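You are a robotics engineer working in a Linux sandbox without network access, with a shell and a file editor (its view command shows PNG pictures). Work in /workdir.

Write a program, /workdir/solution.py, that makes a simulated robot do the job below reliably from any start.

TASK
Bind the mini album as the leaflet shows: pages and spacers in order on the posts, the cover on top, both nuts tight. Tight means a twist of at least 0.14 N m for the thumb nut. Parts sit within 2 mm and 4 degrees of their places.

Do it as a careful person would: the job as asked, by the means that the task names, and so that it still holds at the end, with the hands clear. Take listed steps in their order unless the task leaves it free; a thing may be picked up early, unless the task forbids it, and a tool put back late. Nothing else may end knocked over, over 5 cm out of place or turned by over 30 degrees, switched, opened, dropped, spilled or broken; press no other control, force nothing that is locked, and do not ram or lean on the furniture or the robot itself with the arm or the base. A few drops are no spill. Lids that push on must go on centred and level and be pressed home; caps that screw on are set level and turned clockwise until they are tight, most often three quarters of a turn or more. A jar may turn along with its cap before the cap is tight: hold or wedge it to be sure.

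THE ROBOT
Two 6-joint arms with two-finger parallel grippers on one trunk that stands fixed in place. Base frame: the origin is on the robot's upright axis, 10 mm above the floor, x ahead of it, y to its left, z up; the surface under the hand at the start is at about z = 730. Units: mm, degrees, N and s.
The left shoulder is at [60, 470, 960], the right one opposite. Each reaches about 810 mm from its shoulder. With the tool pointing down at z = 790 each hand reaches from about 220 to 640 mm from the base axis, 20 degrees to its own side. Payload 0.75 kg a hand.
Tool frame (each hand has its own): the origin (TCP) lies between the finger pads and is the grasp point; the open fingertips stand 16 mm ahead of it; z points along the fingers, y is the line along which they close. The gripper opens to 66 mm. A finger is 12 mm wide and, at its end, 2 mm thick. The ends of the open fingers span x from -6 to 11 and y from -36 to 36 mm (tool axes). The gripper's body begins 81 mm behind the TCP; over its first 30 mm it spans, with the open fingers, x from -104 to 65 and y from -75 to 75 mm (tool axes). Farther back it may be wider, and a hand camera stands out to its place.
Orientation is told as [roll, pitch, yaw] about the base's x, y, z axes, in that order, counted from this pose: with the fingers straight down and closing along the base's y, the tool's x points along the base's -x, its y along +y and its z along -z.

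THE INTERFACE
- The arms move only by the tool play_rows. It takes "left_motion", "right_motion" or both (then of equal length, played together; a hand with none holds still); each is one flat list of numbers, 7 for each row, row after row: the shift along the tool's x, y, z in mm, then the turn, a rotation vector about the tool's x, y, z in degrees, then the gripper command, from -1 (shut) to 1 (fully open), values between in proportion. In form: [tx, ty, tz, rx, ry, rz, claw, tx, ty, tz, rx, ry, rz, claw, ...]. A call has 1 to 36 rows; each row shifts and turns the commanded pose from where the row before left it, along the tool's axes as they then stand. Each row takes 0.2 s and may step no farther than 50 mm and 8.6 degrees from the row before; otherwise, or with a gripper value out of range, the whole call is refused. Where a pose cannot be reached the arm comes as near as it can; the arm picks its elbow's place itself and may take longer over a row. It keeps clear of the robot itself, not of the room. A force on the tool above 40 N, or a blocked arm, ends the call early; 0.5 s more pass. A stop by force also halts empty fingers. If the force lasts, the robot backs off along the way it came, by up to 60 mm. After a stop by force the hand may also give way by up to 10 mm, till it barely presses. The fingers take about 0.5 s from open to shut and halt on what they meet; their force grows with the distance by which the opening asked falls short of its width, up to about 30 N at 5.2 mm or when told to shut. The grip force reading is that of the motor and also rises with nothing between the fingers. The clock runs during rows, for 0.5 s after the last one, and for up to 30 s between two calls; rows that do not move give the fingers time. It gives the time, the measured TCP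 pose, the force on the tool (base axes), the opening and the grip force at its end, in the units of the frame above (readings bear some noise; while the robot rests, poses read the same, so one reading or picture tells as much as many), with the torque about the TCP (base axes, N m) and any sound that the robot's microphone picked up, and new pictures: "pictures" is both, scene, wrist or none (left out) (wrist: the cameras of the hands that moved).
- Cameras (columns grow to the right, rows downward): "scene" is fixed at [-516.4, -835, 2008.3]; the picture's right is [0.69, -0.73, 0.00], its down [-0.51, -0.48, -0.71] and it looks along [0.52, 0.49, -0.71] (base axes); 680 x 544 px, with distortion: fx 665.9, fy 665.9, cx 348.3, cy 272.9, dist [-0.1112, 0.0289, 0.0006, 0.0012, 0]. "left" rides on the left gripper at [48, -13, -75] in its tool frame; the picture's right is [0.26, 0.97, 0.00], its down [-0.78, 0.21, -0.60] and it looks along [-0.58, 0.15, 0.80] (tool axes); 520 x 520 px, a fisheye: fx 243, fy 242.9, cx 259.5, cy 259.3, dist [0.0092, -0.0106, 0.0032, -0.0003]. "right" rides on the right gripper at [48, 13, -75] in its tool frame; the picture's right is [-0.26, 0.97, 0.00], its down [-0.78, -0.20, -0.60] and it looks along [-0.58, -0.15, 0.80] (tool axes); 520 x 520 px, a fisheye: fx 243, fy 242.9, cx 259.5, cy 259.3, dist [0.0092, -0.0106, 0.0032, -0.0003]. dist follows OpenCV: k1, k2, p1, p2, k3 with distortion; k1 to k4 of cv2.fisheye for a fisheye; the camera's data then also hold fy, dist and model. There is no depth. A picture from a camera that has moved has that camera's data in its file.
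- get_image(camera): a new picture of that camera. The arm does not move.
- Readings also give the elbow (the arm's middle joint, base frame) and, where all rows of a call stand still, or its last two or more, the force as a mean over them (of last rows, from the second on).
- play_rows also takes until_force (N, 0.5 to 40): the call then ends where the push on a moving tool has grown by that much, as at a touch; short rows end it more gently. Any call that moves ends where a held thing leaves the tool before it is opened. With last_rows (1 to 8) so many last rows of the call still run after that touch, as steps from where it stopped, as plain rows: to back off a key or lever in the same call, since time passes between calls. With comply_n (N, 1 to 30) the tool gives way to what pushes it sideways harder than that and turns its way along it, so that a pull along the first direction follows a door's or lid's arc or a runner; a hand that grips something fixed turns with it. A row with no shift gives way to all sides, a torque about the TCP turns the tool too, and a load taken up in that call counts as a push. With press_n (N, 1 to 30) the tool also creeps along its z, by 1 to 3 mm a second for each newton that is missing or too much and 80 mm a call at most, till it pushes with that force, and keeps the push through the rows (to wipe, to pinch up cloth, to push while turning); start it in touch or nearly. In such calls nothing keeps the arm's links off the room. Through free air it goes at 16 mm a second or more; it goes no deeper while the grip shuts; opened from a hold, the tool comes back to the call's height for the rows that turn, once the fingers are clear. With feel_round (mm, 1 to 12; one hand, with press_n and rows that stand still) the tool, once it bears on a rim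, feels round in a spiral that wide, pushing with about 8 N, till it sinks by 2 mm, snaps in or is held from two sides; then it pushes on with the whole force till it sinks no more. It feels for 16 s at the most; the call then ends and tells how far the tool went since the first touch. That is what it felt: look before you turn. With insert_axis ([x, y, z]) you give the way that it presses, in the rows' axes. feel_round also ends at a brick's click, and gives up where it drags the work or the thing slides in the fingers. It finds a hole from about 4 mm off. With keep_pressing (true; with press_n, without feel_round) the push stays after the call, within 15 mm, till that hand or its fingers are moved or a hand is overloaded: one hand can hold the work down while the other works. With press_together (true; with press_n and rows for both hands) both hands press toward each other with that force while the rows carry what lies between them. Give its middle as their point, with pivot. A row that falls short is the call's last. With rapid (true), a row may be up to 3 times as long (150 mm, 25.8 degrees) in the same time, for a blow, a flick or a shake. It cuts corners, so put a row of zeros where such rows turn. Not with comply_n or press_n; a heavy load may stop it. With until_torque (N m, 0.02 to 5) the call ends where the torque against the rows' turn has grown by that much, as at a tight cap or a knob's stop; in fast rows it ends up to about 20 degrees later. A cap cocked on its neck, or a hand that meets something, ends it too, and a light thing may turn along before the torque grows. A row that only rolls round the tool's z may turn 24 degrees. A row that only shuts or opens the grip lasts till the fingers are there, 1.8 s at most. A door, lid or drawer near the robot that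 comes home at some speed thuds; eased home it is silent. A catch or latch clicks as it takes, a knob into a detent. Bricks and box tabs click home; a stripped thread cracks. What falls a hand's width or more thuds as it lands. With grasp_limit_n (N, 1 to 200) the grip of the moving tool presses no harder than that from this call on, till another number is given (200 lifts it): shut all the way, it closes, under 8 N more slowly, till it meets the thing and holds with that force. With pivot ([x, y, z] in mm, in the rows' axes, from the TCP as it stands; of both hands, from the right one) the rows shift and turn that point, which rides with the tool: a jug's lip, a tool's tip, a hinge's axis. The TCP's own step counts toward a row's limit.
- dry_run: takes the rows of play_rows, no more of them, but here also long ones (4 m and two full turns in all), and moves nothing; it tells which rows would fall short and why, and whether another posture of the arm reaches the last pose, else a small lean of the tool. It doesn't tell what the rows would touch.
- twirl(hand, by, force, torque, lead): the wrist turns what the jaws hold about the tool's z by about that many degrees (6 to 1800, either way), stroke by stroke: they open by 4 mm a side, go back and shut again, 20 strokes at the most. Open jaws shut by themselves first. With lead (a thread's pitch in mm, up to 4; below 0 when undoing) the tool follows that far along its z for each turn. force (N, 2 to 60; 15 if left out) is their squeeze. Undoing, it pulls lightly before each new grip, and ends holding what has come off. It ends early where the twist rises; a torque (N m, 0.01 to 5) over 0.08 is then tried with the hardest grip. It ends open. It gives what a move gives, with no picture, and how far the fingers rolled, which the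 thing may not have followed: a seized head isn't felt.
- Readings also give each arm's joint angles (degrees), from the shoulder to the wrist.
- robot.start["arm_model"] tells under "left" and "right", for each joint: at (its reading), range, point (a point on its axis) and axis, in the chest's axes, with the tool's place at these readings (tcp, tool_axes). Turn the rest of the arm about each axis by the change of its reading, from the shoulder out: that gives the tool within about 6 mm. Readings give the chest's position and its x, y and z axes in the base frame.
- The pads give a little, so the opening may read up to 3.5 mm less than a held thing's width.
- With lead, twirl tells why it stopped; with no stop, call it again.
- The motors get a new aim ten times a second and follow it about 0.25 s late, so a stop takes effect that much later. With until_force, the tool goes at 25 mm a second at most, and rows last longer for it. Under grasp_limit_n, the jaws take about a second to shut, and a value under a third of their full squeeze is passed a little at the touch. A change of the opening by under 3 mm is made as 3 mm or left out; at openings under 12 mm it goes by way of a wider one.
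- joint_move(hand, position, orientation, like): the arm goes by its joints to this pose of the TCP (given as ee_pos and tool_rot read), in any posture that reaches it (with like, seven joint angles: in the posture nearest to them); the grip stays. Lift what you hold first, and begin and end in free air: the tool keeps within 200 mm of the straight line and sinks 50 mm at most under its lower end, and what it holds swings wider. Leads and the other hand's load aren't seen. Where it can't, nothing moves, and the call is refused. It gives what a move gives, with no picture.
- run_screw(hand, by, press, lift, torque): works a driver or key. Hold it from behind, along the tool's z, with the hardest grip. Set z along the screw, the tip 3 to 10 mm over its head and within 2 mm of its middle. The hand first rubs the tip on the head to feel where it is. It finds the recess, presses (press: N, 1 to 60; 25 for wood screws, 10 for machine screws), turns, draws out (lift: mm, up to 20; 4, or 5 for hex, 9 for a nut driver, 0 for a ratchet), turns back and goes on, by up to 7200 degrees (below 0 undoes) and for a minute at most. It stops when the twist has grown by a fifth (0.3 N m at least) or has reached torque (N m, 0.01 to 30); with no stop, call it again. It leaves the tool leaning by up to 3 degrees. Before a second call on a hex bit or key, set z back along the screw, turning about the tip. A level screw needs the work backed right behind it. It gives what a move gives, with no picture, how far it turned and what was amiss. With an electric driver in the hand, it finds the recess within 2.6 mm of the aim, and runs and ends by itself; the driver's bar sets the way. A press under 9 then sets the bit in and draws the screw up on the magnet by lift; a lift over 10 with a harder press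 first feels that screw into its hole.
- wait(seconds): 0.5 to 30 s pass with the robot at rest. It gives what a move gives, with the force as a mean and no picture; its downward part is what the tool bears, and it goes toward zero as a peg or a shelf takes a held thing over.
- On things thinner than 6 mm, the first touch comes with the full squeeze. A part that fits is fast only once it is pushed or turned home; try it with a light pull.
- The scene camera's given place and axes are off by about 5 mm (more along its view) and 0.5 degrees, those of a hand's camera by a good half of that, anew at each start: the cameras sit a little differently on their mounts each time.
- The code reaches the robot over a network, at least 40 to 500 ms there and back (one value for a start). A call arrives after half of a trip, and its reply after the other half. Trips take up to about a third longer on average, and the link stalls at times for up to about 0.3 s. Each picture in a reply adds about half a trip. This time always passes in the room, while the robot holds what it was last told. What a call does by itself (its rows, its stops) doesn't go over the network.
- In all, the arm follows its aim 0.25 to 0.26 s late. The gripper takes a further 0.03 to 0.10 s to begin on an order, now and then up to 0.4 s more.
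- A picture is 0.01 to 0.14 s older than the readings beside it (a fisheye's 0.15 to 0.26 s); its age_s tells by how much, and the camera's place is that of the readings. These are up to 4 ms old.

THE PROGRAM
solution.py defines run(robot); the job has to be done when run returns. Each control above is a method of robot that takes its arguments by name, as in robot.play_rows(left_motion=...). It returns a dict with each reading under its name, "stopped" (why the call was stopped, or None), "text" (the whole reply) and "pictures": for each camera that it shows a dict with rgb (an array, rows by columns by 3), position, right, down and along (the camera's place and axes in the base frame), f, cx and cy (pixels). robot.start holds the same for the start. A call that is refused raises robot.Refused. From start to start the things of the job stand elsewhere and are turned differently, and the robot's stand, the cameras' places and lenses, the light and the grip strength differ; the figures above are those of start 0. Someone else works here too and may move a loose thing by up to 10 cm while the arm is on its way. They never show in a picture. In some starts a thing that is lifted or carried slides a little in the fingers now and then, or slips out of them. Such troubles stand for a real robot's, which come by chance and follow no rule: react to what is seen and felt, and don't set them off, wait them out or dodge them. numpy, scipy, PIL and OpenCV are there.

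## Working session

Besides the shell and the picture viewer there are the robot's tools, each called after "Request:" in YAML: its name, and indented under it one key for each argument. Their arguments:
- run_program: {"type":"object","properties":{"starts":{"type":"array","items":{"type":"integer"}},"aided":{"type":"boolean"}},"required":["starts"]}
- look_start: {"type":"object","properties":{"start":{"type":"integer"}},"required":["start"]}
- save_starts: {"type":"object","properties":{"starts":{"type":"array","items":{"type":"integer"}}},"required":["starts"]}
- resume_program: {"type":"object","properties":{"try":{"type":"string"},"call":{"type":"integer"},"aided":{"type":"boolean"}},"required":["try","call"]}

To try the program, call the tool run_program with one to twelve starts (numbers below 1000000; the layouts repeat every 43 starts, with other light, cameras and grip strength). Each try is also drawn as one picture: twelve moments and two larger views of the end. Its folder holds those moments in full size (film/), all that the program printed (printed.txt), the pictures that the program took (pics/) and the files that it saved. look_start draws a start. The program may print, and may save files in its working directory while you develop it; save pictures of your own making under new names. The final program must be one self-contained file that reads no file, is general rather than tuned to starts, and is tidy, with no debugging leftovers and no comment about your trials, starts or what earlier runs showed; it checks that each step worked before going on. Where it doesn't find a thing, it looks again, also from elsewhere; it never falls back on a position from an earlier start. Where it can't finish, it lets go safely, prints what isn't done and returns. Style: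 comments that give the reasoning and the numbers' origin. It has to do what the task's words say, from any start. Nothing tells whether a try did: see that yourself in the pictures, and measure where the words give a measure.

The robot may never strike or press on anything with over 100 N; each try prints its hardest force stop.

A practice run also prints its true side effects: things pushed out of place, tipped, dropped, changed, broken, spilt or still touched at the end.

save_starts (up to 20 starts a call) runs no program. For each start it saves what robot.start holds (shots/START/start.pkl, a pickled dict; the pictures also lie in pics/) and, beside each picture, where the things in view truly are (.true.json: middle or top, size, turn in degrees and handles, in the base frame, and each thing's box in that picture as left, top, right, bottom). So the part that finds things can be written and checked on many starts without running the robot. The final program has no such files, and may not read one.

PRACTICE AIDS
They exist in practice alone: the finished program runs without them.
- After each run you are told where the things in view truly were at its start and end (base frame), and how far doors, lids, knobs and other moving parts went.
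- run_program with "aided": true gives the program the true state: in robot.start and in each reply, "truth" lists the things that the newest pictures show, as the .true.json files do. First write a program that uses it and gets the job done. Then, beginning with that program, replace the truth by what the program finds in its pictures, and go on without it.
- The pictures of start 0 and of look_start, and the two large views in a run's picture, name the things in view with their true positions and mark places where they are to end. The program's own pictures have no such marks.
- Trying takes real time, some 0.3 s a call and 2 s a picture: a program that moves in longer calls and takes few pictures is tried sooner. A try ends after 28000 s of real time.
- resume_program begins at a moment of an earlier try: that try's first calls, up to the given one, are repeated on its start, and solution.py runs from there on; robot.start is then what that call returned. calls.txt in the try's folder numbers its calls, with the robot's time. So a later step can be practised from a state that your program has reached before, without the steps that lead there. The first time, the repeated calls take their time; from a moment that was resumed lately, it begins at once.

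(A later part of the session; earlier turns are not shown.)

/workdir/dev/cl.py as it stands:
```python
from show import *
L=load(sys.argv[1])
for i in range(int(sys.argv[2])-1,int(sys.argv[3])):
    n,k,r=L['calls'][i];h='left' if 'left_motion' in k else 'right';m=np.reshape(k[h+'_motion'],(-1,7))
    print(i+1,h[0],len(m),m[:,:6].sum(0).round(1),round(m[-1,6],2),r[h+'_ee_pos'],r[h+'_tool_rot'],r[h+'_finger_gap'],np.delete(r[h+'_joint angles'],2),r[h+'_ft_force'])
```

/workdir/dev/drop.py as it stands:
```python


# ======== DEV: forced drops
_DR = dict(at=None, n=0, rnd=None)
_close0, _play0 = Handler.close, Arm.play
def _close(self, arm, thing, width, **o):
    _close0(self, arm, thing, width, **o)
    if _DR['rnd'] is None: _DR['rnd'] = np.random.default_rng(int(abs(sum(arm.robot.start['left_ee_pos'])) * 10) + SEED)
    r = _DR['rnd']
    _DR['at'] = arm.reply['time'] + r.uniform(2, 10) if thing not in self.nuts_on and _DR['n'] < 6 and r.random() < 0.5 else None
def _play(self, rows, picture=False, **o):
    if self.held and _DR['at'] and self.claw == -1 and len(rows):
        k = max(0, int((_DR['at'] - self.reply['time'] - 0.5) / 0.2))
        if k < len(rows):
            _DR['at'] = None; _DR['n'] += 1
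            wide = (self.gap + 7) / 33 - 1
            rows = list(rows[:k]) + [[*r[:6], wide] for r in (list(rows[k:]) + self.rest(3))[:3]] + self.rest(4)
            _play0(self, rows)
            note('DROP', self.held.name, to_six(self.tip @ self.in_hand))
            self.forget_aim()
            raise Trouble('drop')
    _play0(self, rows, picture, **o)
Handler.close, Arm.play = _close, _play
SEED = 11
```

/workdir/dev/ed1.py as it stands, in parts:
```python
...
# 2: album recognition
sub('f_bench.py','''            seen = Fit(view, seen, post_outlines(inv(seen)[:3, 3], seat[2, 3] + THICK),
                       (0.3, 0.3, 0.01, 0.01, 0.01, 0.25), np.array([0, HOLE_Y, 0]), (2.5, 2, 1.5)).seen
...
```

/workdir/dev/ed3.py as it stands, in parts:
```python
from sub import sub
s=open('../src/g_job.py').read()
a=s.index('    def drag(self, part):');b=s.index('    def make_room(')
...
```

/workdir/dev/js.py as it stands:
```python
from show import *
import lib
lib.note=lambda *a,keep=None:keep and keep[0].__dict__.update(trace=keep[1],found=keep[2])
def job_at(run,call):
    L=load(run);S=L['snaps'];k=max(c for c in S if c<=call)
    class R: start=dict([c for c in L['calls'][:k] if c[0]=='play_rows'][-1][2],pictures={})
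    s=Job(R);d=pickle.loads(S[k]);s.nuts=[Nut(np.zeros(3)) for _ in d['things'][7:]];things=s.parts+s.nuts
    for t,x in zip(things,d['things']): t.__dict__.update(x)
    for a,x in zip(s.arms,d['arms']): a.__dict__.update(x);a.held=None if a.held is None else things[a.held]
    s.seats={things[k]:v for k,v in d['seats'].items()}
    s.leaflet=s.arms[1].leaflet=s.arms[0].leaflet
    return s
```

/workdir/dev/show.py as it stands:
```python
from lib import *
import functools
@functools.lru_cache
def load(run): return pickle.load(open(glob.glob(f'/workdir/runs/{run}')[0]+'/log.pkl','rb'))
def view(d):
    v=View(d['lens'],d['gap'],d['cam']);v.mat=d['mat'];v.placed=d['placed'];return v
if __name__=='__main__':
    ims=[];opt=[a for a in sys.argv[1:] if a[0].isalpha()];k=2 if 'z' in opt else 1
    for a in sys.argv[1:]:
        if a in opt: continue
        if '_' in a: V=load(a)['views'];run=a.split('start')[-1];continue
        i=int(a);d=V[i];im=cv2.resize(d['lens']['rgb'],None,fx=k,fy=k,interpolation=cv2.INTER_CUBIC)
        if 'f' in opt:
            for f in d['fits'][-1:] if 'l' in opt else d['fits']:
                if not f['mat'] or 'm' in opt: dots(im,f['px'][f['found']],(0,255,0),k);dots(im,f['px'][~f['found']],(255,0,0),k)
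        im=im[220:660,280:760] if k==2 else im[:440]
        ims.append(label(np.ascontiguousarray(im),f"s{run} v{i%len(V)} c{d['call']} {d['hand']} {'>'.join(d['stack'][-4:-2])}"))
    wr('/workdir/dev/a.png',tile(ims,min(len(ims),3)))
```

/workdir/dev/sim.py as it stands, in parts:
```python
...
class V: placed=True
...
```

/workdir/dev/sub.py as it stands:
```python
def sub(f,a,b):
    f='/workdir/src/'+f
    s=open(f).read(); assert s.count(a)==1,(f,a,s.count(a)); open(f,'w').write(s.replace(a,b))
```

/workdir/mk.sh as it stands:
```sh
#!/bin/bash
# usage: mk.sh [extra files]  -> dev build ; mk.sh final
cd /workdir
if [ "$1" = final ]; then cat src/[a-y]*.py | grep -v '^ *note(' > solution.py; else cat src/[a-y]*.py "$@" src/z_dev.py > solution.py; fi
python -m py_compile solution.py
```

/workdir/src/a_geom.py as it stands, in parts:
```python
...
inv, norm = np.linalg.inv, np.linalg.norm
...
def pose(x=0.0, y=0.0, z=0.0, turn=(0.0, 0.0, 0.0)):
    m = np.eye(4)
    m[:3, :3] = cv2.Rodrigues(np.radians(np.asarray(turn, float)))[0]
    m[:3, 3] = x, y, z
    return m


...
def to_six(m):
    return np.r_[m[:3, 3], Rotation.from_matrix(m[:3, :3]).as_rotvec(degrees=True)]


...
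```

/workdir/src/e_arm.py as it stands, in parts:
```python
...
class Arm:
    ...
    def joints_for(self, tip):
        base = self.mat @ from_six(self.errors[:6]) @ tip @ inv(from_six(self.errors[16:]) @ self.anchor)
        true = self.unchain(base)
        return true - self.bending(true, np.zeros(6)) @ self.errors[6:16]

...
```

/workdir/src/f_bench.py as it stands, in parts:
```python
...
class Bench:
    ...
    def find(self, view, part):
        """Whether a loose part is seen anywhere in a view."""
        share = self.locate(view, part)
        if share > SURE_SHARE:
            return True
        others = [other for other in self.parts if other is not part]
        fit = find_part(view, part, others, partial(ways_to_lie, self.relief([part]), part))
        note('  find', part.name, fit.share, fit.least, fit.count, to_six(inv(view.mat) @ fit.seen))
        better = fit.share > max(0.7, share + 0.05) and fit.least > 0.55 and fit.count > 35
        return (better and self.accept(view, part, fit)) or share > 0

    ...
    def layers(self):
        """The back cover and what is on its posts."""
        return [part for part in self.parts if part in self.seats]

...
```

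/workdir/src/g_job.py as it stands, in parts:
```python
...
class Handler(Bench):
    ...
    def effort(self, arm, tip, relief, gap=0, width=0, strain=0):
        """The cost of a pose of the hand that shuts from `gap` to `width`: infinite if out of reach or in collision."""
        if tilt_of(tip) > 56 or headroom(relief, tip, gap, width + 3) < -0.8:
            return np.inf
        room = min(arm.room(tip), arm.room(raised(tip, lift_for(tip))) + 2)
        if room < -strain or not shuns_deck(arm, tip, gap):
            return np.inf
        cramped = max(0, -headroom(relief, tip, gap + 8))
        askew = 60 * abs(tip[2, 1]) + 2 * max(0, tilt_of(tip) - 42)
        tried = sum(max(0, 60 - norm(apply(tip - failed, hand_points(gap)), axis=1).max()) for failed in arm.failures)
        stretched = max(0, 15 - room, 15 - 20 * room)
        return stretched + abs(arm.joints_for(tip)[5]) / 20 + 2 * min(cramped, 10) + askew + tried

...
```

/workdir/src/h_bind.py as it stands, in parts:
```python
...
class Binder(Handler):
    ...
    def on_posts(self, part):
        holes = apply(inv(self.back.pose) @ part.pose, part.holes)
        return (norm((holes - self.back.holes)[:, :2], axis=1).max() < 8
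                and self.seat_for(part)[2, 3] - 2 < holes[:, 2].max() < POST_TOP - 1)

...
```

Request:
run_program:
  starts: [38,22,5,11,17,33]

```text
start 38: the program ran to its end; ended at 888 s after 351 calls; force stops 1, the hardest at 52 N; side effects: none; picture: runs/065_start38/film.png
truly, at the start (base frame, mm): album back cover middle [536.0, 146.0, 775.0], turned -79.0 degrees; album page middle [620.0, -47.0, 763.0], turned -79.0 degrees; spacer strip middle [380.0, 325.0, 761.0], turned -79.0 degrees; album page middle [455.0, 339.0, 763.0], turned -79.0 degrees; spacer strip middle [456.0, -78.0, 761.0], turned -79.0 degrees; album page middle [544.0, 356.0, 761.0], turned -79.0 degrees; album front cover middle [535.0, -63.0, 761.0], turned -79.0 degrees; thumb nut middle [347.0, 114.0, 758.0], turned -10.0 degrees; thumb nut middle [367.0, 205.0, 758.0], turned -158.0 degrees; album project board middle [477.0, 134.0, 751.0], turned -79.0 degrees
truly, at the end (base frame, mm): album back cover middle [382.0, -2.0, 767.0], turned -80.0 degrees; album page middle [378.0, -2.0, 758.0], turned -80.0 degrees; spacer strip middle [399.0, 1.0, 765.0], turned -80.0 degrees; album page middle [379.0, -3.0, 764.0], turned -80.0 degrees; album page middle [544.0, 355.0, 761.0], turned -79.0 degrees; album front cover middle [535.0, -64.0, 761.0], turned -79.0 degrees; thumb nut middle [367.0, 205.0, 758.0], turned -157.0 degrees; battery light bar middle [633.0, -419.0, 760.0], turned -79.0 degrees; album project board middle [478.0, 134.0, 751.0], turned -79.0 degrees; tree layer middle [679.0, -410.0, 802.0], turned -79.0 degrees; scalloped mount middle [726.0, -401.0, 802.0], turned -79.0 degrees
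Trying again: the left arm was stopped (stopped in row 6 (left hand): the held thing left the tool).
Trying again: drop.
Trying again: the first spacer is out of reach.
Trying again: the left arm was stopped (stopped in row 1 (left hand): the force on the tool passed its limit at 52 N (the readings are from after the stop)).
Trying again: drop.
Trying again: drop.
Trying again: drop.
Trying again: drop.
Trying again: drop.
Trying again: the second spacer was not found.
Trying again: the second spacer was not found.
Trying again: the second spacer was not found.
Trying again: the second spacer was not found.
Trying again: the second spacer was not found.
Trying again: the second spacer was not found.
Not done: the second spacer is not on the posts; the green page is not on the posts; the front cover is not on the posts; 2 of the 2 nuts not tight; the second spacer was not found.

start 22: the program ran to its end; ended at 378 s after 129 calls; force stops 0; side effects: al blue on the floor; picture: runs/065_start22/film.png
truly, at the start (base frame, mm): album back cover middle [376.0, -122.0, 759.0], turned -65.0 degrees; album page middle [671.0, -148.0, 755.0], turned -60.0 degrees; spacer strip middle [320.0, 122.0, 754.0], turned -60.0 degrees; album page middle [386.0, 160.0, 755.0], turned -60.0 degrees; spacer strip middle [527.0, -232.0, 754.0], turned -60.0 degrees; album page middle [464.0, 206.0, 754.0], turned -60.0 degrees; album front cover middle [596.0, -192.0, 754.0], turned -60.0 degrees; thumb nut middle [522.0, -116.0, 751.0], turned 122.0 degrees; thumb nut middle [528.0, 234.0, 744.0], turned -109.0 degrees; album project board middle [476.0, -25.0, 744.0], turned -60.0 degrees
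truly, at the end (base frame, mm): album back cover middle [324.0, -1.0, 759.0], turned -59.0 degrees; album page middle [395.0, -426.0, -2.0], turned 124.0 degrees; spacer strip middle [320.0, 122.0, 754.0], turned -60.0 degrees; album page middle [387.0, 160.0, 755.0], turned -60.0 degrees; spacer strip middle [527.0, -232.0, 754.0], turned -60.0 degrees; album page middle [464.0, 206.0, 754.0], turned -60.0 degrees; album front cover middle [596.0, -192.0, 754.0], turned -60.0 degrees; thumb nut middle [522.0, -116.0, 751.0], turned 122.0 degrees; thumb nut middle [528.0, 234.0, 744.0], turned -109.0 degrees
Trying again: drop.
Trying again: the blue page was not found.
Trying again: the blue page was not found.
Trying again: the blue page was not found.
Trying again: the blue page was not found.
Trying again: the blue page was not found.
Trying again: the blue page was not found.
Not done: the blue page is not on the posts; the first spacer is not on the posts; the yellow page is not on the posts; the second spacer is not on the posts; the green page is not on the posts; the front cover is not on the posts; 2 of the 2 nuts not tight; the blue page was not found.

start 5: the program ran to its end; ended at 899 s after 401 calls; force stops 0; side effects: none; picture: runs/065_start5/film.png
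truly, at the start (base frame, mm): album back cover middle [465.0, -78.0, 772.0], turned -93.0 degrees; album page middle [502.0, -285.0, 760.0], turned -93.0 degrees; spacer strip middle [354.0, 132.0, 759.0], turned -93.0 degrees; album page middle [430.0, 129.0, 760.0], turned -93.0 degrees; spacer strip middle [336.0, -277.0, 759.0], turned -93.0 degrees; album page middle [520.0, 125.0, 759.0], turned -93.0 degrees; album front cover middle [416.0, -281.0, 759.0], turned -93.0 degrees; thumb nut middle [325.0, -49.0, 756.0], turned -64.0 degrees; thumb nut middle [606.0, 89.0, 747.0], turned 178.0 degrees; album project board middle [405.0, -75.0, 749.0], turned -93.0 degrees
truly, at the end (base frame, mm): album page middle [267.0, 4.0, 755.0], turned -97.0 degrees; album page middle [267.0, 3.0, 761.0], turned -97.0 degrees; album page middle [267.0, 4.0, 766.0], turned -97.0 degrees; album front cover middle [271.0, 4.0, 769.0], turned -97.0 degrees; thumb nut middle [283.0, -53.0, 777.0], turned -24.0 degrees; thumb nut middle [296.0, 56.0, 777.0], turned -163.0 degrees; battery light bar middle [446.0, -668.0, 757.0], turned -94.0 degrees; tree layer middle [493.0, -671.0, 799.0], turned -94.0 degrees; scalloped mount middle [541.0, -674.0, 799.0], turned -94.0 degrees; album project board middle [405.0, -75.0, 749.0], turned -93.0 degrees; grass layer middle [592.0, -677.0, 799.0], turned -94.0 degrees; sky layer middle [637.0, -680.0, 799.0], turned -94.0 degrees
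Trying again: the thumb nut is not where it was.
Trying again: a nut is not where it was.
Trying again: drop.
Trying again: drop.
Trying again: drop.
Trying again: drop.
Trying again: drop.
Trying again: drop.
The album is bound and both nuts are tight.

start 11: the program ran to its end; ended at 884 s after 373 calls; force stops 0; side effects: none; picture: runs/065_start11/film.png
truly, at the start (base frame, mm): album back cover middle [282.0, 180.0, 764.0], turned 116.0 degrees; album page middle [559.0, -2.0, 760.0], turned -76.0 degrees; spacer strip middle [299.0, 356.0, 759.0], turned -76.0 degrees; album page middle [373.0, 374.0, 760.0], turned -76.0 degrees; spacer strip middle [397.0, -42.0, 759.0], turned -76.0 degrees; album page middle [460.0, 396.0, 759.0], turned -76.0 degrees; album front cover middle [475.0, -23.0, 759.0], turned -76.0 degrees; thumb nut middle [564.0, 319.0, 747.0], turned 94.0 degrees; thumb nut middle [315.0, -49.0, 756.0], turned 50.0 degrees; album project board middle [406.0, 171.0, 749.0], turned -76.0 degrees; album leaflet middle [743.0, 128.0, 873.0], turned -75.0 degrees
truly, at the end (base frame, mm): album back cover middle [320.0, -5.0, 764.0], turned -77.0 degrees; album page middle [317.0, -6.0, 755.0], turned -77.0 degrees; spacer strip middle [338.0, -1.0, 763.0], turned -77.0 degrees; album page middle [317.0, -6.0, 761.0], turned -77.0 degrees; spacer strip middle [338.0, -1.0, 757.0], turned -77.0 degrees; album page middle [317.0, -6.0, 766.0], turned -76.0 degrees; album front cover middle [321.0, -5.0, 769.0], turned -76.0 degrees; thumb nut middle [325.0, 53.0, 777.0], turned 43.0 degrees; thumb nut middle [351.0, -54.0, 777.0], turned 70.0 degrees; album project board middle [406.0, 171.0, 749.0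], turned -76.0 degrees; battery light bar middle [623.0, -378.0, 757.0], turned -76.0 degrees; tree layer middle [669.0, -367.0, 799.0], turned -76.0 degrees; scalloped mount middle [715.0, -355.0, 799.0], turned -76.0 degrees
Trying again: drop.
Trying again: drop.
Trying again: the left arm was stopped (stopped in row 5 (left hand): the held thing left the tool).
Trying again: drop.
Trying again: drop.
Trying again: drop.
Trying again: drop.
Trying again: the left arm was stopped (stopped in row 7 (left hand): the held thing left the tool).
The album is bound and both nuts are tight.

start 17: the program ran to its end; ended at 930 s after 437 calls; force stops 0; side effects: none; picture: runs/065_start17/film.png
truly, at the start (base frame, mm): album back cover middle [398.0, 97.0, 771.0], turned 68.0 degrees; album page middle [548.0, -343.0, 767.0], turned -101.0 degrees; spacer strip middle [460.0, 91.0, 766.0], turned -101.0 degrees; album page middle [535.0, 77.0, 767.0], turned -101.0 degrees; spacer strip middle [384.0, -312.0, 766.0], turned -101.0 degrees; album page middle [624.0, 60.0, 766.0], turned -101.0 degrees; album front cover middle [463.0, -327.0, 766.0], turned -101.0 degrees; thumb nut middle [608.0, -328.0, 763.0], turned 54.0 degrees; thumb nut middle [334.0, -253.0, 763.0], turned 100.0 degrees; album project board middle [481.0, -122.0, 756.0], turned -101.0 degrees
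truly, at the end (base frame, mm): album back cover middle [375.0, -6.0, 771.0], turned -104.0 degrees; album page middle [372.0, -5.0, 762.0], turned -104.0 degrees; spacer strip middle [393.0, -10.0, 770.0], turned -104.0 degrees; album page middle [372.0, -6.0, 768.0], turned -104.0 degrees; spacer strip middle [393.0, -10.0, 764.0], turned -104.0 degrees; album page middle [372.0, -6.0, 773.0], turned -104.0 degrees; album front cover middle [375.0, -6.0, 776.0], turned -104.0 degrees; thumb nut middle [406.0, 43.0, 784.0], turned 33.0 degrees; thumb nut middle [380.0, -64.0, 784.0], turned 148.0 degrees; album project board middle [481.0, -121.0, 756.0], turned -101.0 degrees; battery light bar middle [460.0, -712.0, 764.0], turned -99.0 degrees; tree layer middle [506.0, -719.0, 806.0], turned -99.0 degrees; scalloped mount middle [554.0, -727.0, 806.0], turned -99.0 degrees
Trying again: drop.
Trying again: drop.
Trying again: drop.
Trying again: the album is not where it was.
Trying again: drop.
Trying again: drop.
Trying again: drop.
Trying again: the right arm was stopped (stopped in row 6 (right hand): the held thing left the tool).
The album is bound and both nuts are tight.

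start 33: the program ran to its end; ended at 729 s after 269 calls; force stops 0; side effects: none; picture: runs/065_start33/film.png
truly, at the start (base frame, mm): album back cover middle [518.0, 81.0, 766.0], turned -79.0 degrees; album page middle [604.0, -111.0, 754.0], turned -79.0 degrees; spacer strip middle [360.0, 258.0, 752.0], turned -79.0 degrees; album page middle [435.0, 274.0, 754.0], turned -79.0 degrees; spacer strip middle [441.0, -143.0, 752.0], turned -79.0 degrees; album page middle [523.0, 291.0, 752.0], turned -79.0 degrees; album front cover middle [519.0, -128.0, 752.0], turned -79.0 degrees; thumb nut middle [648.0, 138.0, 741.0], turned -18.0 degrees; thumb nut middle [331.0, 147.0, 750.0], turned -46.0 degrees; album project board middle [459.0, 69.0, 742.0], turned -79.0 degrees
truly, at the end (base frame, mm): album back cover middle [347.0, -2.0, 758.0], turned -78.0 degrees; album page middle [343.0, -3.0, 749.0], turned -78.0 degrees; spacer strip middle [365.0, 2.0, 756.0], turned -78.0 degrees; album page middle [343.0, -3.0, 755.0], turned -78.0 degrees; album page middle [523.0, 291.0, 752.0], turned -79.0 degrees; album front cover middle [519.0, -128.0, 752.0], turned -79.0 degrees; thumb nut middle [370.0, -124.0, 750.0], turned -48.0 degrees; thumb nut middle [331.0, 147.0, 750.0], turned -46.0 degrees; battery light bar middle [652.0, -489.0, 751.0], turned -79.0 degrees; tree layer middle [697.0, -479.0, 793.0], turned -79.0 degrees; album project board middle [459.0, 69.0, 742.0], turned -79.0 degrees; scalloped mount middle [744.0, -470.0, 793.0], turned -79.0 degrees
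Trying again: drop.
Trying again: the second spacer was not found.
Trying again: the second spacer was not found.
Trying again: the second spacer was not found.
Trying again: the second spacer was not found.
Trying again: the second spacer was not found.
Trying again: the second spacer was not found.
Not done: the second spacer is not on the posts; the green page is not on the posts; the front cover is not on the posts; 2 of the 2 nuts not tight; the second spacer was not found.
```

```bash
cd /workdir/dev && for s in 22 33 38; do echo == $s; grep -v "regrasp\|holder\|stroke\|stops so far\|down \|spot" ../runs/065_start$s/notes.txt | cut -c1-130 | tac | awk '{a[NR]=$0} /DROP/{n=NR;f=1} f&&NR==n+2{for(i=NR;i>n-12;i--)print a[i];exit}' | grep -v "locate.* 0\.[0-4]. 0"; done; grep -h heard ../runs/065_start{22,33,38}/notes.txt | cut -c1-90
```

```text
== 22
[c19 v8]   at [-0.38  1.3   0.    0.11  0.44 -0.24]
[c22 v9]    !! play_rows None {'heard': 'thud'}
[c22 v9] DROP blue page [ 185.96 -114.09   25.     -0.19    0.13   -0.1 ]
[c22 v9] TROUBLE drop ['run', 'work', 'g', 'add_layer', 'bring_layer', 'relay', 'carry', 'put', 'travel', 'move', 'follow', 'send'
[c25 v10]   find blue page 0.34 0.19 70.09 [214.37 124.64   9.14  -0.23   1.27 179.92]
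[c26 v11]   find blue page 0.48 0.18 74.57 [ 22.57 140.73  -0.37  -0.79  13.19 179.02]
== 33
[c104 v43]   held 0.86 0.70 [ 0.   -0.13  0.58 -0.74 -0.18 -0.05]
[c104 v43]   album 0.99 0.94 [-0.17  0.08  0.01 -0.01 -0.   -0.34]
[c105 v43] DROP second spacer [  47.56 -105.2    43.63    0.39    0.08   -0.09]
[c105 v43] TROUBLE drop ['run', 'work', 'g', 'add_layer', 'bring_layer', 'g', 'thread', 'move', 'follow', 'send', '_play']
[c108 v44]   find second spacer 0.51 0.45 31.16 [293.95  46.83   2.2   -8.28   6.89 -92.07]
[c110 v45]   find second spacer 0.44 0.10 28.86 [108.42 172.24  -4.77 -11.78  -0.22  -0.33]
== 38
[c200 v76]   held 0.97 0.96 [-0.01 -0.04  0.13 -0.41 -0.11 -0.03]
[c200 v76]   album 1.00 0.97 [ 0.5   0.35 -0.    0.   -0.01 -0.07]
[c201 v76] DROP second spacer [115.07 -99.55  43.27   0.43   0.18   0.09]
[c201 v76] TROUBLE drop ['run', 'work', 'g', 'add_layer', 'bring_layer', 'g', 'thread', 'move', 'follow', 'send', '_play']
[c204 v77]   locate second spacer 0.59 0.09 68.64 [  7.29 -32.01  10.1    2.82  -0.48  -0.42]
[c204 v77]   find second spacer 0.80 0.20 36.13 [-30.13 185.57   2.38 -13.54   2.48  11.33]
[c206 v78]   locate second spacer 0.50 0.03 50.01 [-10.06 -29.56   0.     0.    -0.    -0.45]
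[c206 v78]   locate second spacer 0.52 0.03 48.28 [-11.92 -30.31   5.47   7.25  -2.22  -0.77]
[c206 v78]   find second spacer 0.47 0.31 25.40 [-84.   176.13   2.5    5.19  -0.43   4.1 ]
[c22 v9]    !! play_rows None {'heard': 'thud'}
```

```bash
cd /workdir/dev && python cl.py 065_start22 21 24; python show.py 065_start33 44 065_start38 77 065_start22 11
```

```text
21 r 5 [-32.    4.6 -39.9   0.1  -1.9  -0.2] -1.0 [673.0, -214.1, 786.7] [7.0, -33.1, 21.1] 38.5 [ 20.5  56.3  58.1  13.5  33.3 -12. ] [14.7, 5.6, -5.7]
22 r 23 [ 180.5   27.3 -120.7    1.    -1.7   -0.7] -1.0 [479.5, -306.3, 786.9] [7.2, -36.6, 20.1] 0.0 [  17.5   25.3  124.6  125.4   10.7 -128. ] [-5.2, -4.3, 3.5]
23 r 3 [0. 0. 0. 0. 0. 0.] -0.64 [480.6, -306.5, 787.1] [7.0, -36.9, 20.0] 12.1 [  17.5   25.4  124.6  127.2   10.7 -129.7] [-3.6, -1.2, 4.3]
24 r 9 [-30.    7.1 -39.5  -0.3   0.4  -0.1] -0.64 [473.5, -307.4, 821.1] [8.0, -34.3, 19.7] 12.1 [ 17.3  18.8 124.4  73.    9.8 -74.9] [1.2, 0.0, -2.4]
```

View /workdir/dev/a.png

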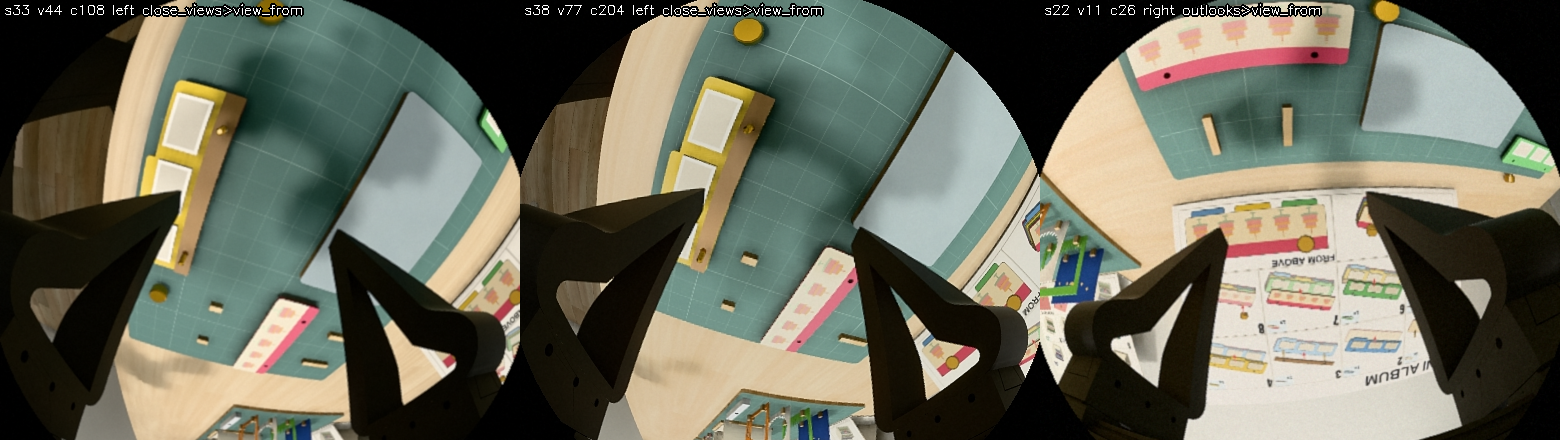

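```bash
cd /workdir/dev && python - <<'E'
from sub import sub
sub('f_bench.py','''        others = [other for other in self.parts if other is not part]
''','''        others = [other for other in self.parts if other not in [part, *self.layers[:-1]]]
''')
sub('g_job.py','''        return stretched + abs(arm.joints_for(tip)[5]) / 20 + 2 * min(cramped, 10) + askew + tried''',
'''        forearm, _, hand = abs(arm.joints_for(tip)[3:])
        wrung = 2 * max(0, forearm - 60) + hand / 20         # a forearm that rolls over swings the hand about
        return stretched + wrung + 2 * min(cramped, 10) + askew + tried''')
E
python - <<'E'
from js import *
for run,c,vs in (('065_start33',105,(44,45,46)),('065_start38',201,(77,78,79))):
    s=job_at(run,c);V=load(run)['views'];y=s.parts[4]
    for i in vs:
        y.pose=s.back.pose@pose(-30,52,50)
        print(s.find(view(V[i]),y),to_six(inv(s.back.pose)@y.pose),s.on_posts(y))
E
grep "plan" ../runs/065_start22/notes.txt | cut -c1-180; timeout 550 python sim.py 2>&1 | cut -c1-150 | grep -v "^ *[0-9]* ok" | tail; timeout 100 python sim.py 22 v | grep "plan blue" | cut -c1-180
```

```text
True [-0.23 18.36 13.49  0.    0.22 -0.16] True
True [-0.21 18.36 12.81  0.   -0.5   0.  ] True
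True [-3.82 20.04 23.98  0.    1.02 -0.23] True
True [ 0.35 18.56 13.67  0.    1.3  -0.37] True
True [ 0.12 18.35 12.79 -0.   -0.49 -0.28] True
False [-30.  52.  50.   0.   0.   0.] False
[c4 v1]   plan back cover 7.93 ('right', array([  30.42, -134.98,   -2.5 ,    0.  ,    0.  ,  174.54]), array([ -96., -120.,    0.,    0.,    0.,    0.]))
[c13 v6]   plan blue page inf None
[c13 v6]   plan blue page 92.53 ('right', array([256.14,  84.65,   6.12,  28.18, -28.2 ,  86.72]), array([ 188., -112.,    0.,    0.,    0.,    0.]))
      left worker>sim>work>add_nut>move hand 12 [ -43.5 -131.2   39.3] held 99 other 25
      left work>add_nut>park>travel>move hand 57 [ -44.6 -130.6   83.8] held 99 other 23
      right add_layer>bring_layer>pick>pick>move hand -9 [-45.1 -56.1   0.2] held 99 other 327
      right sim>work>add_nut>release>move hand 12 [ 213.4 -109.7   32.9] held 99 other 24
      right sim>work>add_nut>release>move hand 12 [   8.7 -109.6   32.9] held 99 other 23
      right sim>work>add_nut>release>move hand 11 [ -50.3 -105.8   32. ] held 99 other 12
      left worker>sim>work>add_nut>move hand 12 [-164.4 -134.4   39.3] held 99 other 21
      left work>add_nut>park>travel>move hand 57 [-165.2 -135.5   83.8] held 99 other 17
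      right sim>work>add_nut>release>move hand 12 [  16.9 -109.7   32.9] held 99 other 22
      right sim>work>add_nut>release>move hand 12 [ 180.  -109.3   32.9] held 99 other 22
  plan blue page inf None
  plan blue page 91.17 ('right', array([255.7,  83.6,   5.8,  23.5, -23.5,  87.8]), array([  8., -52.,   0.,   0.,   0.,   0.]))
  plan blue page 11.25 ('right', array([   4.4,  -51.8,   -2.5,   -0. ,   -0. , -179.9]), array([-100.1, -120.6,   38.7,    0. ,    0. ,    0. ]))
```

```bash
cd /workdir/dev && timeout 550 python sim.py > sim.out 2>&1; grep -c "^ *[0-9]* ok" sim.out; grep -B3 "hand -[0-9]" sim.out | grep "^ *[0-9]* \(ok\|FAIL\)\|hand -" | cut -c1-150; grep -n "hand %\|hand {" -B8 sim.py | cut -c1-220 | head -30
```

```text
30
 0 ok bac:r0 blu:r0 fir:r4 yel:l0 sec:l0 gre:l0 fro:r0 thu:r7 ->0 thu:l0 thu:r0 c245 p87 3s
      right examine>close_views>view_from>travel>move hand -4 [  86.5 -108.9   58.8] held 99 other 364
17 ok bac:l0 blu:r0 fir:r0 yel:l16 sec:l0 gre:l30T gre:r16 fro:r0 thu:r25 ->0 thu:l0 thu:r0 c257 p92 8s
      right add_layer>bring_layer>pick>pick>move hand -9 [-45.1 -56.1   0.2] held 99 other 327
35-            if self.held:
36-                b=self.held.bodies[0];P=np.array([[x,y,z] for x in np.linspace(b[:,0].min(),b[:,0].max(),25) for y in np.linspace(b[:,1].min(),b[:,1].max(),7) for z in (0,b[:,2].max())])*(1 if self.held in job.parts e
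37-                P=apply(t@self.in_hand,P);hh=(P[:,2]-height_at(rel,P))
38-                st=[f.name for f in traceback.extract_stack()]
39-                if 'work_down' not in st: wh=min(wh,hh.min())
40-            if h<worst[0]: worst=(h,t[:3,3])
41-            near=min(near,norm(apply(t,hand_points(gap))[:,None]-op,axis=-1).min())
42-            lim=min((q-LOWEST).min(),(HIGHEST-q).min())
43:        if worst[0]<-3.5 or wh<-2 or near<25: W['warn'].append(f"{self.hand} {'>'.join(f.name for f in traceback.extract_stack()[-7:-2])} hand {worst[0]:.0f} {worst[1]} held {wh:.0f} other {near:.0f}")
```

```bash
cd /workdir/dev && timeout 100 python sim.py 17 v | grep -A3 "plan green" | cut -c1-180; timeout 300 python sim.py 30 31 32 33 34 35 36 37 38 39 | grep "^ *[0-9]* [a-zA-Z]* \(bac\|thu\)\|hand -\|FAIL" | cut -c1-130; sed -n 26,34p sim.py | cut -c1-200
```

```text
  plan green page inf None
  plan green page 298.97 ('left', array([-255.7,   83.6,    5.8,   23.5,  -23.5,   87.8]), array([-44., -56.,   0.,   0.,   0.,   0.]))
  at [-0.1  0.7 -0.5  0.   0.1  0. ]
  plan green page 39.73 ('right', array([-45.7, -56.2,  -1.8,  25. ,  -0. , 178.2]), array([ -98.9, -124.7,   38.7,    0. ,    0. ,   -0.2]))
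  at [-1.3 -0.2 -2.2  0.   0.  -0.1]
  hover [-0.  -0.9  2.  -0.1 -0.   0.1]
 peck [-5. -5.] [-0.  -0.9 -5.  -0.1 -0.   0.1]
30 ok thu:l0 ->0 bac:r0 blu:r0 thu:r30 ->0 fir:r0 yel:l0 sec:l0 gre:l8 fro:r0 thu:l0 thu:r0 c262 p94 4s
31 ok thu:l0 ->0 bac:r24 blu:r0 fir:r0 yel:l0 sec:l0 gre:l30T gre:l8 fro:r0 thu:l0 thu:r0 c257 p92 3s
32 ok bac:r0 blu:r0 fir:r0 yel:l0 sec:l0 gre:l0 fro:r0 thu:l15 ->0 thu:l0 thu:r15 ->0 thu:r0 c260 p94 4s
33 ok bac:l8 blu:r30T blu:l8 thu:l40 ->0 fir:r0 yel:l0 sec:l0 gre:l0 fro:r0 thu:l0 thu:r0 c258 p92 3s
34 ok thu:r0 ->0 bac:l24 blu:r25 thu:l40 ->100 fir:r0 yel:l0 sec:l0 gre:l0 fro:r0 thu:l45 ->0 thu:l0 thu:r0 c278 p101 4s
35 ok bac:r0 blu:r16 thu:l20 ->0 fir:r0 yel:l0 sec:l0 gre:l0 fro:r0 thu:l0 thu:r15 ->0 thu:r0 c260 p94 12s
36 ok thu:l0 ->0 bac:r16 blu:r0 fir:r0 yel:l0 sec:l0 gre:l16 fro:r0 thu:l0 thu:r0 c246 p87 3s
37 ok bac:r0 blu:r0 RAKE743 sec:l30 =676 thu:r30 ->0 fir:r0 yel:l0 sec:l0 gre:l24 fro:r0 thu:l0 thu:r15 ->0 thu:r0 c288 p105 6s
38 ok bac:l8 blu:r30T blu:l0 fir:r8 yel:l0 sec:l0 gre:l0 fro:r24 thu:l0 thu:r20 ->0 thu:r0 c256 p92 10s
39 ok thu:l0 ->0 bac:l0 blu:r30T blu:l0 fir:r0 yel:l0 sec:l0 gre:l0 fro:r8 thu:l0 thu:l40 ->95 thu:r45 ->0 thu:r0 c287 p106 6s
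def send(self,aims,still=0,picture=False,**o):
    job=W['job'];q0=self.q.copy()
    if len(aims):
        rel=job.relief(W.get('raked',[])+[self.held]+W.get('target',[])+[n for n in job.nuts if n in job.seats and norm((n.middle-self.tip[:3,3])[:2])<12]);worst=(99,None);near=999;wh=99
        other=job.arms[self.side>0];op=apply(other.tip,hand_points(round(other.gap)))
        gap=round(self.gap if self.claw==-1 else (self.claw+1)*33)
        for q in aims:
            self.q=np.array(q);t=self.tip
            h=headroom(rel,t,gap)
```

```bash
cd /workdir && ./mk.sh dev/drop.py
```

```text
(no output)
```

Request:
run_program:
  starts: [22,33,39,34,9,19]

```text
start 22: the program ran to its end; ended at 739 s after 317 calls; force stops 0; side effects: none; picture: runs/066_start22/film.png
truly, at the start (base frame, mm): album back cover middle [376.0, -122.0, 759.0], turned -65.0 degrees; album page middle [671.0, -148.0, 755.0], turned -60.0 degrees; spacer strip middle [320.0, 122.0, 754.0], turned -60.0 degrees; album page middle [386.0, 160.0, 755.0], turned -60.0 degrees; spacer strip middle [527.0, -232.0, 754.0], turned -60.0 degrees; album page middle [464.0, 206.0, 754.0], turned -60.0 degrees; album front cover middle [596.0, -192.0, 754.0], turned -60.0 degrees; thumb nut middle [522.0, -116.0, 751.0], turned 122.0 degrees; thumb nut middle [528.0, 234.0, 744.0], turned -109.0 degrees; album project board middle [476.0, -25.0, 744.0], turned -60.0 degrees
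truly, at the end (base frame, mm): album back cover middle [437.0, 113.0, 777.0], turned -58.0 degrees; album page middle [430.0, 108.0, 781.0], turned -59.0 degrees; album page middle [435.0, 111.0, 781.0], turned -59.0 degrees; album page middle [439.0, 113.0, 780.0], turned -59.0 degrees; album front cover middle [442.0, 115.0, 777.0], turned -59.0 degrees; thumb nut middle [522.0, -116.0, 751.0], turned 122.0 degrees; thumb nut middle [423.0, 168.0, 758.0], turned 121.0 degrees
Trying again: drop.
Trying again: drop.
Trying again: drop.
Trying again: drop.
Trying again: drop.
Trying again: the left arm was stopped (stopped in row 10 (left hand): the held thing left the tool).
Trying again: the album was not found.
Trying again: the album was not found.
Trying again: the album was not found.
Trying again: the album was not found.
Not done: 2 of the 2 nuts not tight; the album was not found.

start 33: the program ran to its end; ended at 935 s after 418 calls; force stops 0; side effects: none; picture: runs/066_start33/film.png
truly, at the start (base frame, mm): album back cover middle [518.0, 81.0, 766.0], turned -79.0 degrees; album page middle [604.0, -111.0, 754.0], turned -79.0 degrees; spacer strip middle [360.0, 258.0, 752.0], turned -79.0 degrees; album page middle [435.0, 274.0, 754.0], turned -79.0 degrees; spacer strip middle [441.0, -143.0, 752.0], turned -79.0 degrees; album page middle [523.0, 291.0, 752.0], turned -79.0 degrees; album front cover middle [519.0, -128.0, 752.0], turned -79.0 degrees; thumb nut middle [648.0, 138.0, 741.0], turned -18.0 degrees; thumb nut middle [331.0, 147.0, 750.0], turned -46.0 degrees; album project board middle [459.0, 69.0, 742.0], turned -79.0 degrees
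truly, at the end (base frame, mm): album back cover middle [335.0, -5.0, 758.0], turned -82.0 degrees; album page middle [331.0, -6.0, 749.0], turned -82.0 degrees; spacer strip middle [352.0, -2.0, 756.0], turned 98.0 degrees; album page middle [331.0, -6.0, 755.0], turned -82.0 degrees; spacer strip middle [353.0, -3.0, 750.0], turned -82.0 degrees; album page middle [331.0, -6.0, 760.0], turned -82.0 degrees; album front cover middle [335.0, -5.0, 762.0], turned -82.0 degrees; thumb nut middle [360.0, -57.0, 771.0], turned -22.0 degrees; thumb nut middle [346.0, 52.0, 771.0], turned -92.0 degrees; battery light bar middle [652.0, -489.0, 751.0], turned -79.0 degrees; tree layer middle [697.0, -479.0, 793.0], turned -79.0 degrees; album project board middle [459.0, 69.0, 742.0], turned -79.0 degrees; scalloped mount middle [744.0, -470.0, 793.0], turned -79.0 degrees
Trying again: drop.
Trying again: drop.
Trying again: drop.
Trying again: drop.
Trying again: drop.
Trying again: drop.
The album is bound and both nuts are tight.

start 39: the program ran to its end; ended at 996 s after 406 calls; force stops 0; side effects: none; picture: runs/066_start39/film.png
truly, at the start (base frame, mm): album back cover middle [488.0, 150.0, 770.0], turned -75.0 degrees; album page middle [585.0, -36.0, 758.0], turned -75.0 degrees; spacer strip middle [319.0, 318.0, 756.0], turned -75.0 degrees; album page middle [393.0, 337.0, 758.0], turned -75.0 degrees; spacer strip middle [424.0, -79.0, 756.0], turned -75.0 degrees; album page middle [480.0, 360.0, 756.0], turned -75.0 degrees; album front cover middle [501.0, -58.0, 756.0], turned -75.0 degrees; thumb nut middle [603.0, 244.0, 745.0], turned 135.0 degrees; thumb nut middle [309.0, 91.0, 754.0], turned 37.0 degrees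; album project board middle [430.0, 135.0, 746.0], turned -75.0 degrees
truly, at the end (base frame, mm): album back cover middle [338.0, 4.0, 762.0], turned -77.0 degrees; album page middle [335.0, 3.0, 753.0], turned -77.0 degrees; album page middle [335.0, 3.0, 759.0], turned -77.0 degrees; album page middle [334.0, 3.0, 763.0], turned -77.0 degrees; album front cover middle [337.0, 4.0, 766.0], turned -77.0 degrees; thumb nut middle [367.0, -46.0, 774.0], turned 28.0 degrees; thumb nut middle [343.0, 61.0, 774.0], turned -54.0 degrees; album project board middle [430.0, 135.0, 746.0], turned -75.0 degrees; battery light bar middle [668.0, -410.0, 755.0], turned -75.0 degrees; tree layer middle [713.0, -398.0, 797.0], turned -75.0 degrees; scalloped mount middle [760.0, -386.0, 797.0], turned -75.0 degrees
Trying again: drop.
Trying again: drop.
Trying again: drop.
Trying again: drop.
Trying again: drop.
Trying again: a nut is not where it was.
Trying again: drop.
Trying again: a nut is not where it was.
The album is bound and both nuts are tight.

start 34: the program ran to its end; ended at 317 s after 132 calls; force stops 0; side effects: none; picture: runs/066_start34/film.png
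truly, at the start (base frame, mm): album back cover middle [552.0, 71.0, 768.0], turned -88.0 degrees; album page middle [606.0, -132.0, 756.0], turned -88.0 degrees; spacer strip middle [424.0, 271.0, 754.0], turned -88.0 degrees; album page middle [500.0, 274.0, 756.0], turned -88.0 degrees; spacer strip middle [440.0, -139.0, 754.0], turned -88.0 degrees; album page middle [590.0, 278.0, 754.0], turned -88.0 degrees; album front cover middle [520.0, -136.0, 754.0], turned -88.0 degrees; thumb nut middle [680.0, 228.0, 742.0], turned 88.0 degrees; thumb nut middle [377.0, -55.0, 751.0], turned -111.0 degrees; album project board middle [492.0, 68.0, 744.0], turned -88.0 degrees
truly, at the end (base frame, mm): album page middle [333.0, 2.0, 751.0], turned -87.0 degrees; spacer strip middle [424.0, 271.0, 754.0], turned -88.0 degrees; album page middle [500.0, 274.0, 756.0], turned -88.0 degrees; spacer strip middle [440.0, -139.0, 754.0], turned -88.0 degrees; album page middle [590.0, 278.0, 754.0], turned -88.0 degrees; album front cover middle [520.0, -136.0, 754.0], turned -88.0 degrees; thumb nut middle [680.0, 228.0, 742.0], turned 88.0 degrees; thumb nut middle [406.0, -162.0, 751.0], turned -116.0 degrees; battery light bar middle [571.0, -509.0, 753.0], turned -90.0 degrees; tree layer middle [617.0, -509.0, 795.0], turned -90.0 degrees; scalloped mount middle [665.0, -509.0, 795.0], turned -90.0 degrees; grass layer middle [716.0, -509.0, 795.0], turned -90.0 degrees; album project board middle [492.0, 68.0, 744.0], turned -88.0 degrees
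Trying again: drop.
Trying again: drop.
Trying again: drop.
Trying again: the fingers did not close on the blue page (56.7 mm).
Trying again: drop.
Trying again: drop.
Trying again: the back cover is out of reach.
Not done: the blue page is not on the posts; the first spacer is not on the posts; the yellow page is not on the posts; the second spacer is not on the posts; the green page is not on the posts; the front cover is not on the posts; 2 of the 2 nuts not tight; the back cover is out of reach.

start 9: the program ran to its end; ended at 973 s after 388 calls; force stops 0; side effects: none; picture: runs/066_start9/film.png
truly, at the start (base frame, mm): album back cover middle [455.0, -7.0, 776.0], turned -103.0 degrees; album page middle [453.0, -217.0, 764.0], turned -103.0 degrees; spacer strip middle [385.0, 220.0, 762.0], turned -103.0 degrees; album page middle [459.0, 203.0, 764.0], turned -103.0 degrees; spacer strip middle [291.0, -179.0, 762.0], turned -103.0 degrees; album page middle [547.0, 182.0, 762.0], turned -103.0 degrees; album front cover middle [369.0, -197.0, 762.0], turned -103.0 degrees; thumb nut middle [573.0, -7.0, 753.0], turned 114.0 degrees; thumb nut middle [569.0, -157.0, 750.0], turned 93.0 degrees; album project board middle [396.0, 7.0, 752.0], turned -103.0 degrees; album leaflet middle [729.0, -46.0, 876.0], turned -101.0 degrees
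truly, at the end (base frame, mm): album back cover middle [255.0, 17.0, 768.0], turned -104.0 degrees; album page middle [251.0, 18.0, 759.0], turned -104.0 degrees; album page middle [251.0, 18.0, 765.0], turned -104.0 degrees; spacer strip middle [272.0, 13.0, 760.0], turned -104.0 degrees; album page middle [251.0, 18.0, 769.0], turned -104.0 degrees; album front cover middle [255.0, 17.0, 772.0], turned -104.0 degrees; thumb nut middle [286.0, 66.0, 780.0], turned -173.0 degrees; thumb nut middle [258.0, -41.0, 780.0], turned 125.0 degrees; tree layer middle [385.0, -591.0, 803.0], turned -103.0 degrees; scalloped mount middle [431.0, -602.0, 803.0], turned -103.0 degrees; battery light bar middle [339.0, -581.0, 761.0], turned -103.0 degrees; grass layer middle [481.0, -614.0, 803.0], turned -103.0 degrees; sky layer middle [525.0, -624.0, 803.0], turned -103.0 degrees; light box case middle [362.0, -796.0, 806.0], turned -103.0 degrees; album project board middle [396.0, 7.0, 752.0], turned -103.0 degrees
Trying again: drop.
Trying again: the left arm was stopped (stopped in row 7 (left hand): the held thing left the tool).
Trying again: drop.
Trying again: drop.
Trying again: drop.
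Trying again: drop.
Trying again: drop.
Trying again: the left arm was stopped (stopped in row 7 (left hand): the held thing left the tool).
The album is bound and both nuts are tight.

start 19: the program ran to its end; ended at 853 s after 394 calls; force stops 0; side effects: none; picture: runs/066_start19/film.png
truly, at the start (base frame, mm): album back cover middle [331.0, 60.0, 773.0], turned 86.0 degrees; album page middle [555.0, -54.0, 769.0], turned -92.0 degrees; spacer strip middle [400.0, 361.0, 768.0], turned -92.0 degrees; album page middle [477.0, 359.0, 769.0], turned -92.0 degrees; spacer strip middle [388.0, -49.0, 768.0], turned -92.0 degrees; album page middle [567.0, 356.0, 768.0], turned -92.0 degrees; album front cover middle [468.0, -51.0, 768.0], turned -92.0 degrees; thumb nut middle [348.0, 227.0, 765.0], turned -91.0 degrees; thumb nut middle [655.0, 154.0, 756.0], turned 121.0 degrees; album project board middle [454.0, 154.0, 758.0], turned -92.0 degrees; battery light bar middle [507.0, -420.0, 766.0], turned -92.0 degrees; tree layer middle [554.0, -421.0, 808.0], turned -92.0 degrees; scalloped mount middle [602.0, -423.0, 808.0], turned -92.0 degrees
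truly, at the end (base frame, mm): album back cover middle [312.0, -7.0, 773.0], turned -100.0 degrees; album page middle [308.0, -6.0, 764.0], turned -101.0 degrees; spacer strip middle [329.0, -10.0, 771.0], turned -101.0 degrees; album page middle [308.0, -6.0, 770.0], turned -101.0 degrees; spacer strip middle [330.0, -10.0, 766.0], turned -101.0 degrees; album page middle [308.0, -6.0, 775.0], turned -100.0 degrees; album front cover middle [312.0, -7.0, 778.0], turned -101.0 degrees; thumb nut middle [339.0, 44.0, 786.0], turned -153.0 degrees; thumb nut middle [320.0, -64.0, 786.0], turned 54.0 degrees; battery light bar middle [507.0, -420.0, 766.0], turned -92.0 degrees; tree layer middle [554.0, -421.0, 808.0], turned -92.0 degrees; scalloped mount middle [602.0, -423.0, 808.0], turned -92.0 degrees; album project board middle [454.0, 154.0, 758.0], turned -92.0 degrees; grass layer middle [653.0, -424.0, 808.0], turned -92.0 degrees; light box case middle [571.0, -627.0, 811.0], turned -92.0 degrees; sky layer middle [698.0, -426.0, 808.0], turned -92.0 degrees
Trying again: drop.
Trying again: drop.
Trying again: drop.
Trying again: drop.
Trying again: drop.
Trying again: a nut is not where it was.
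Trying again: drop.
The album is bound and both nuts are tight.
```

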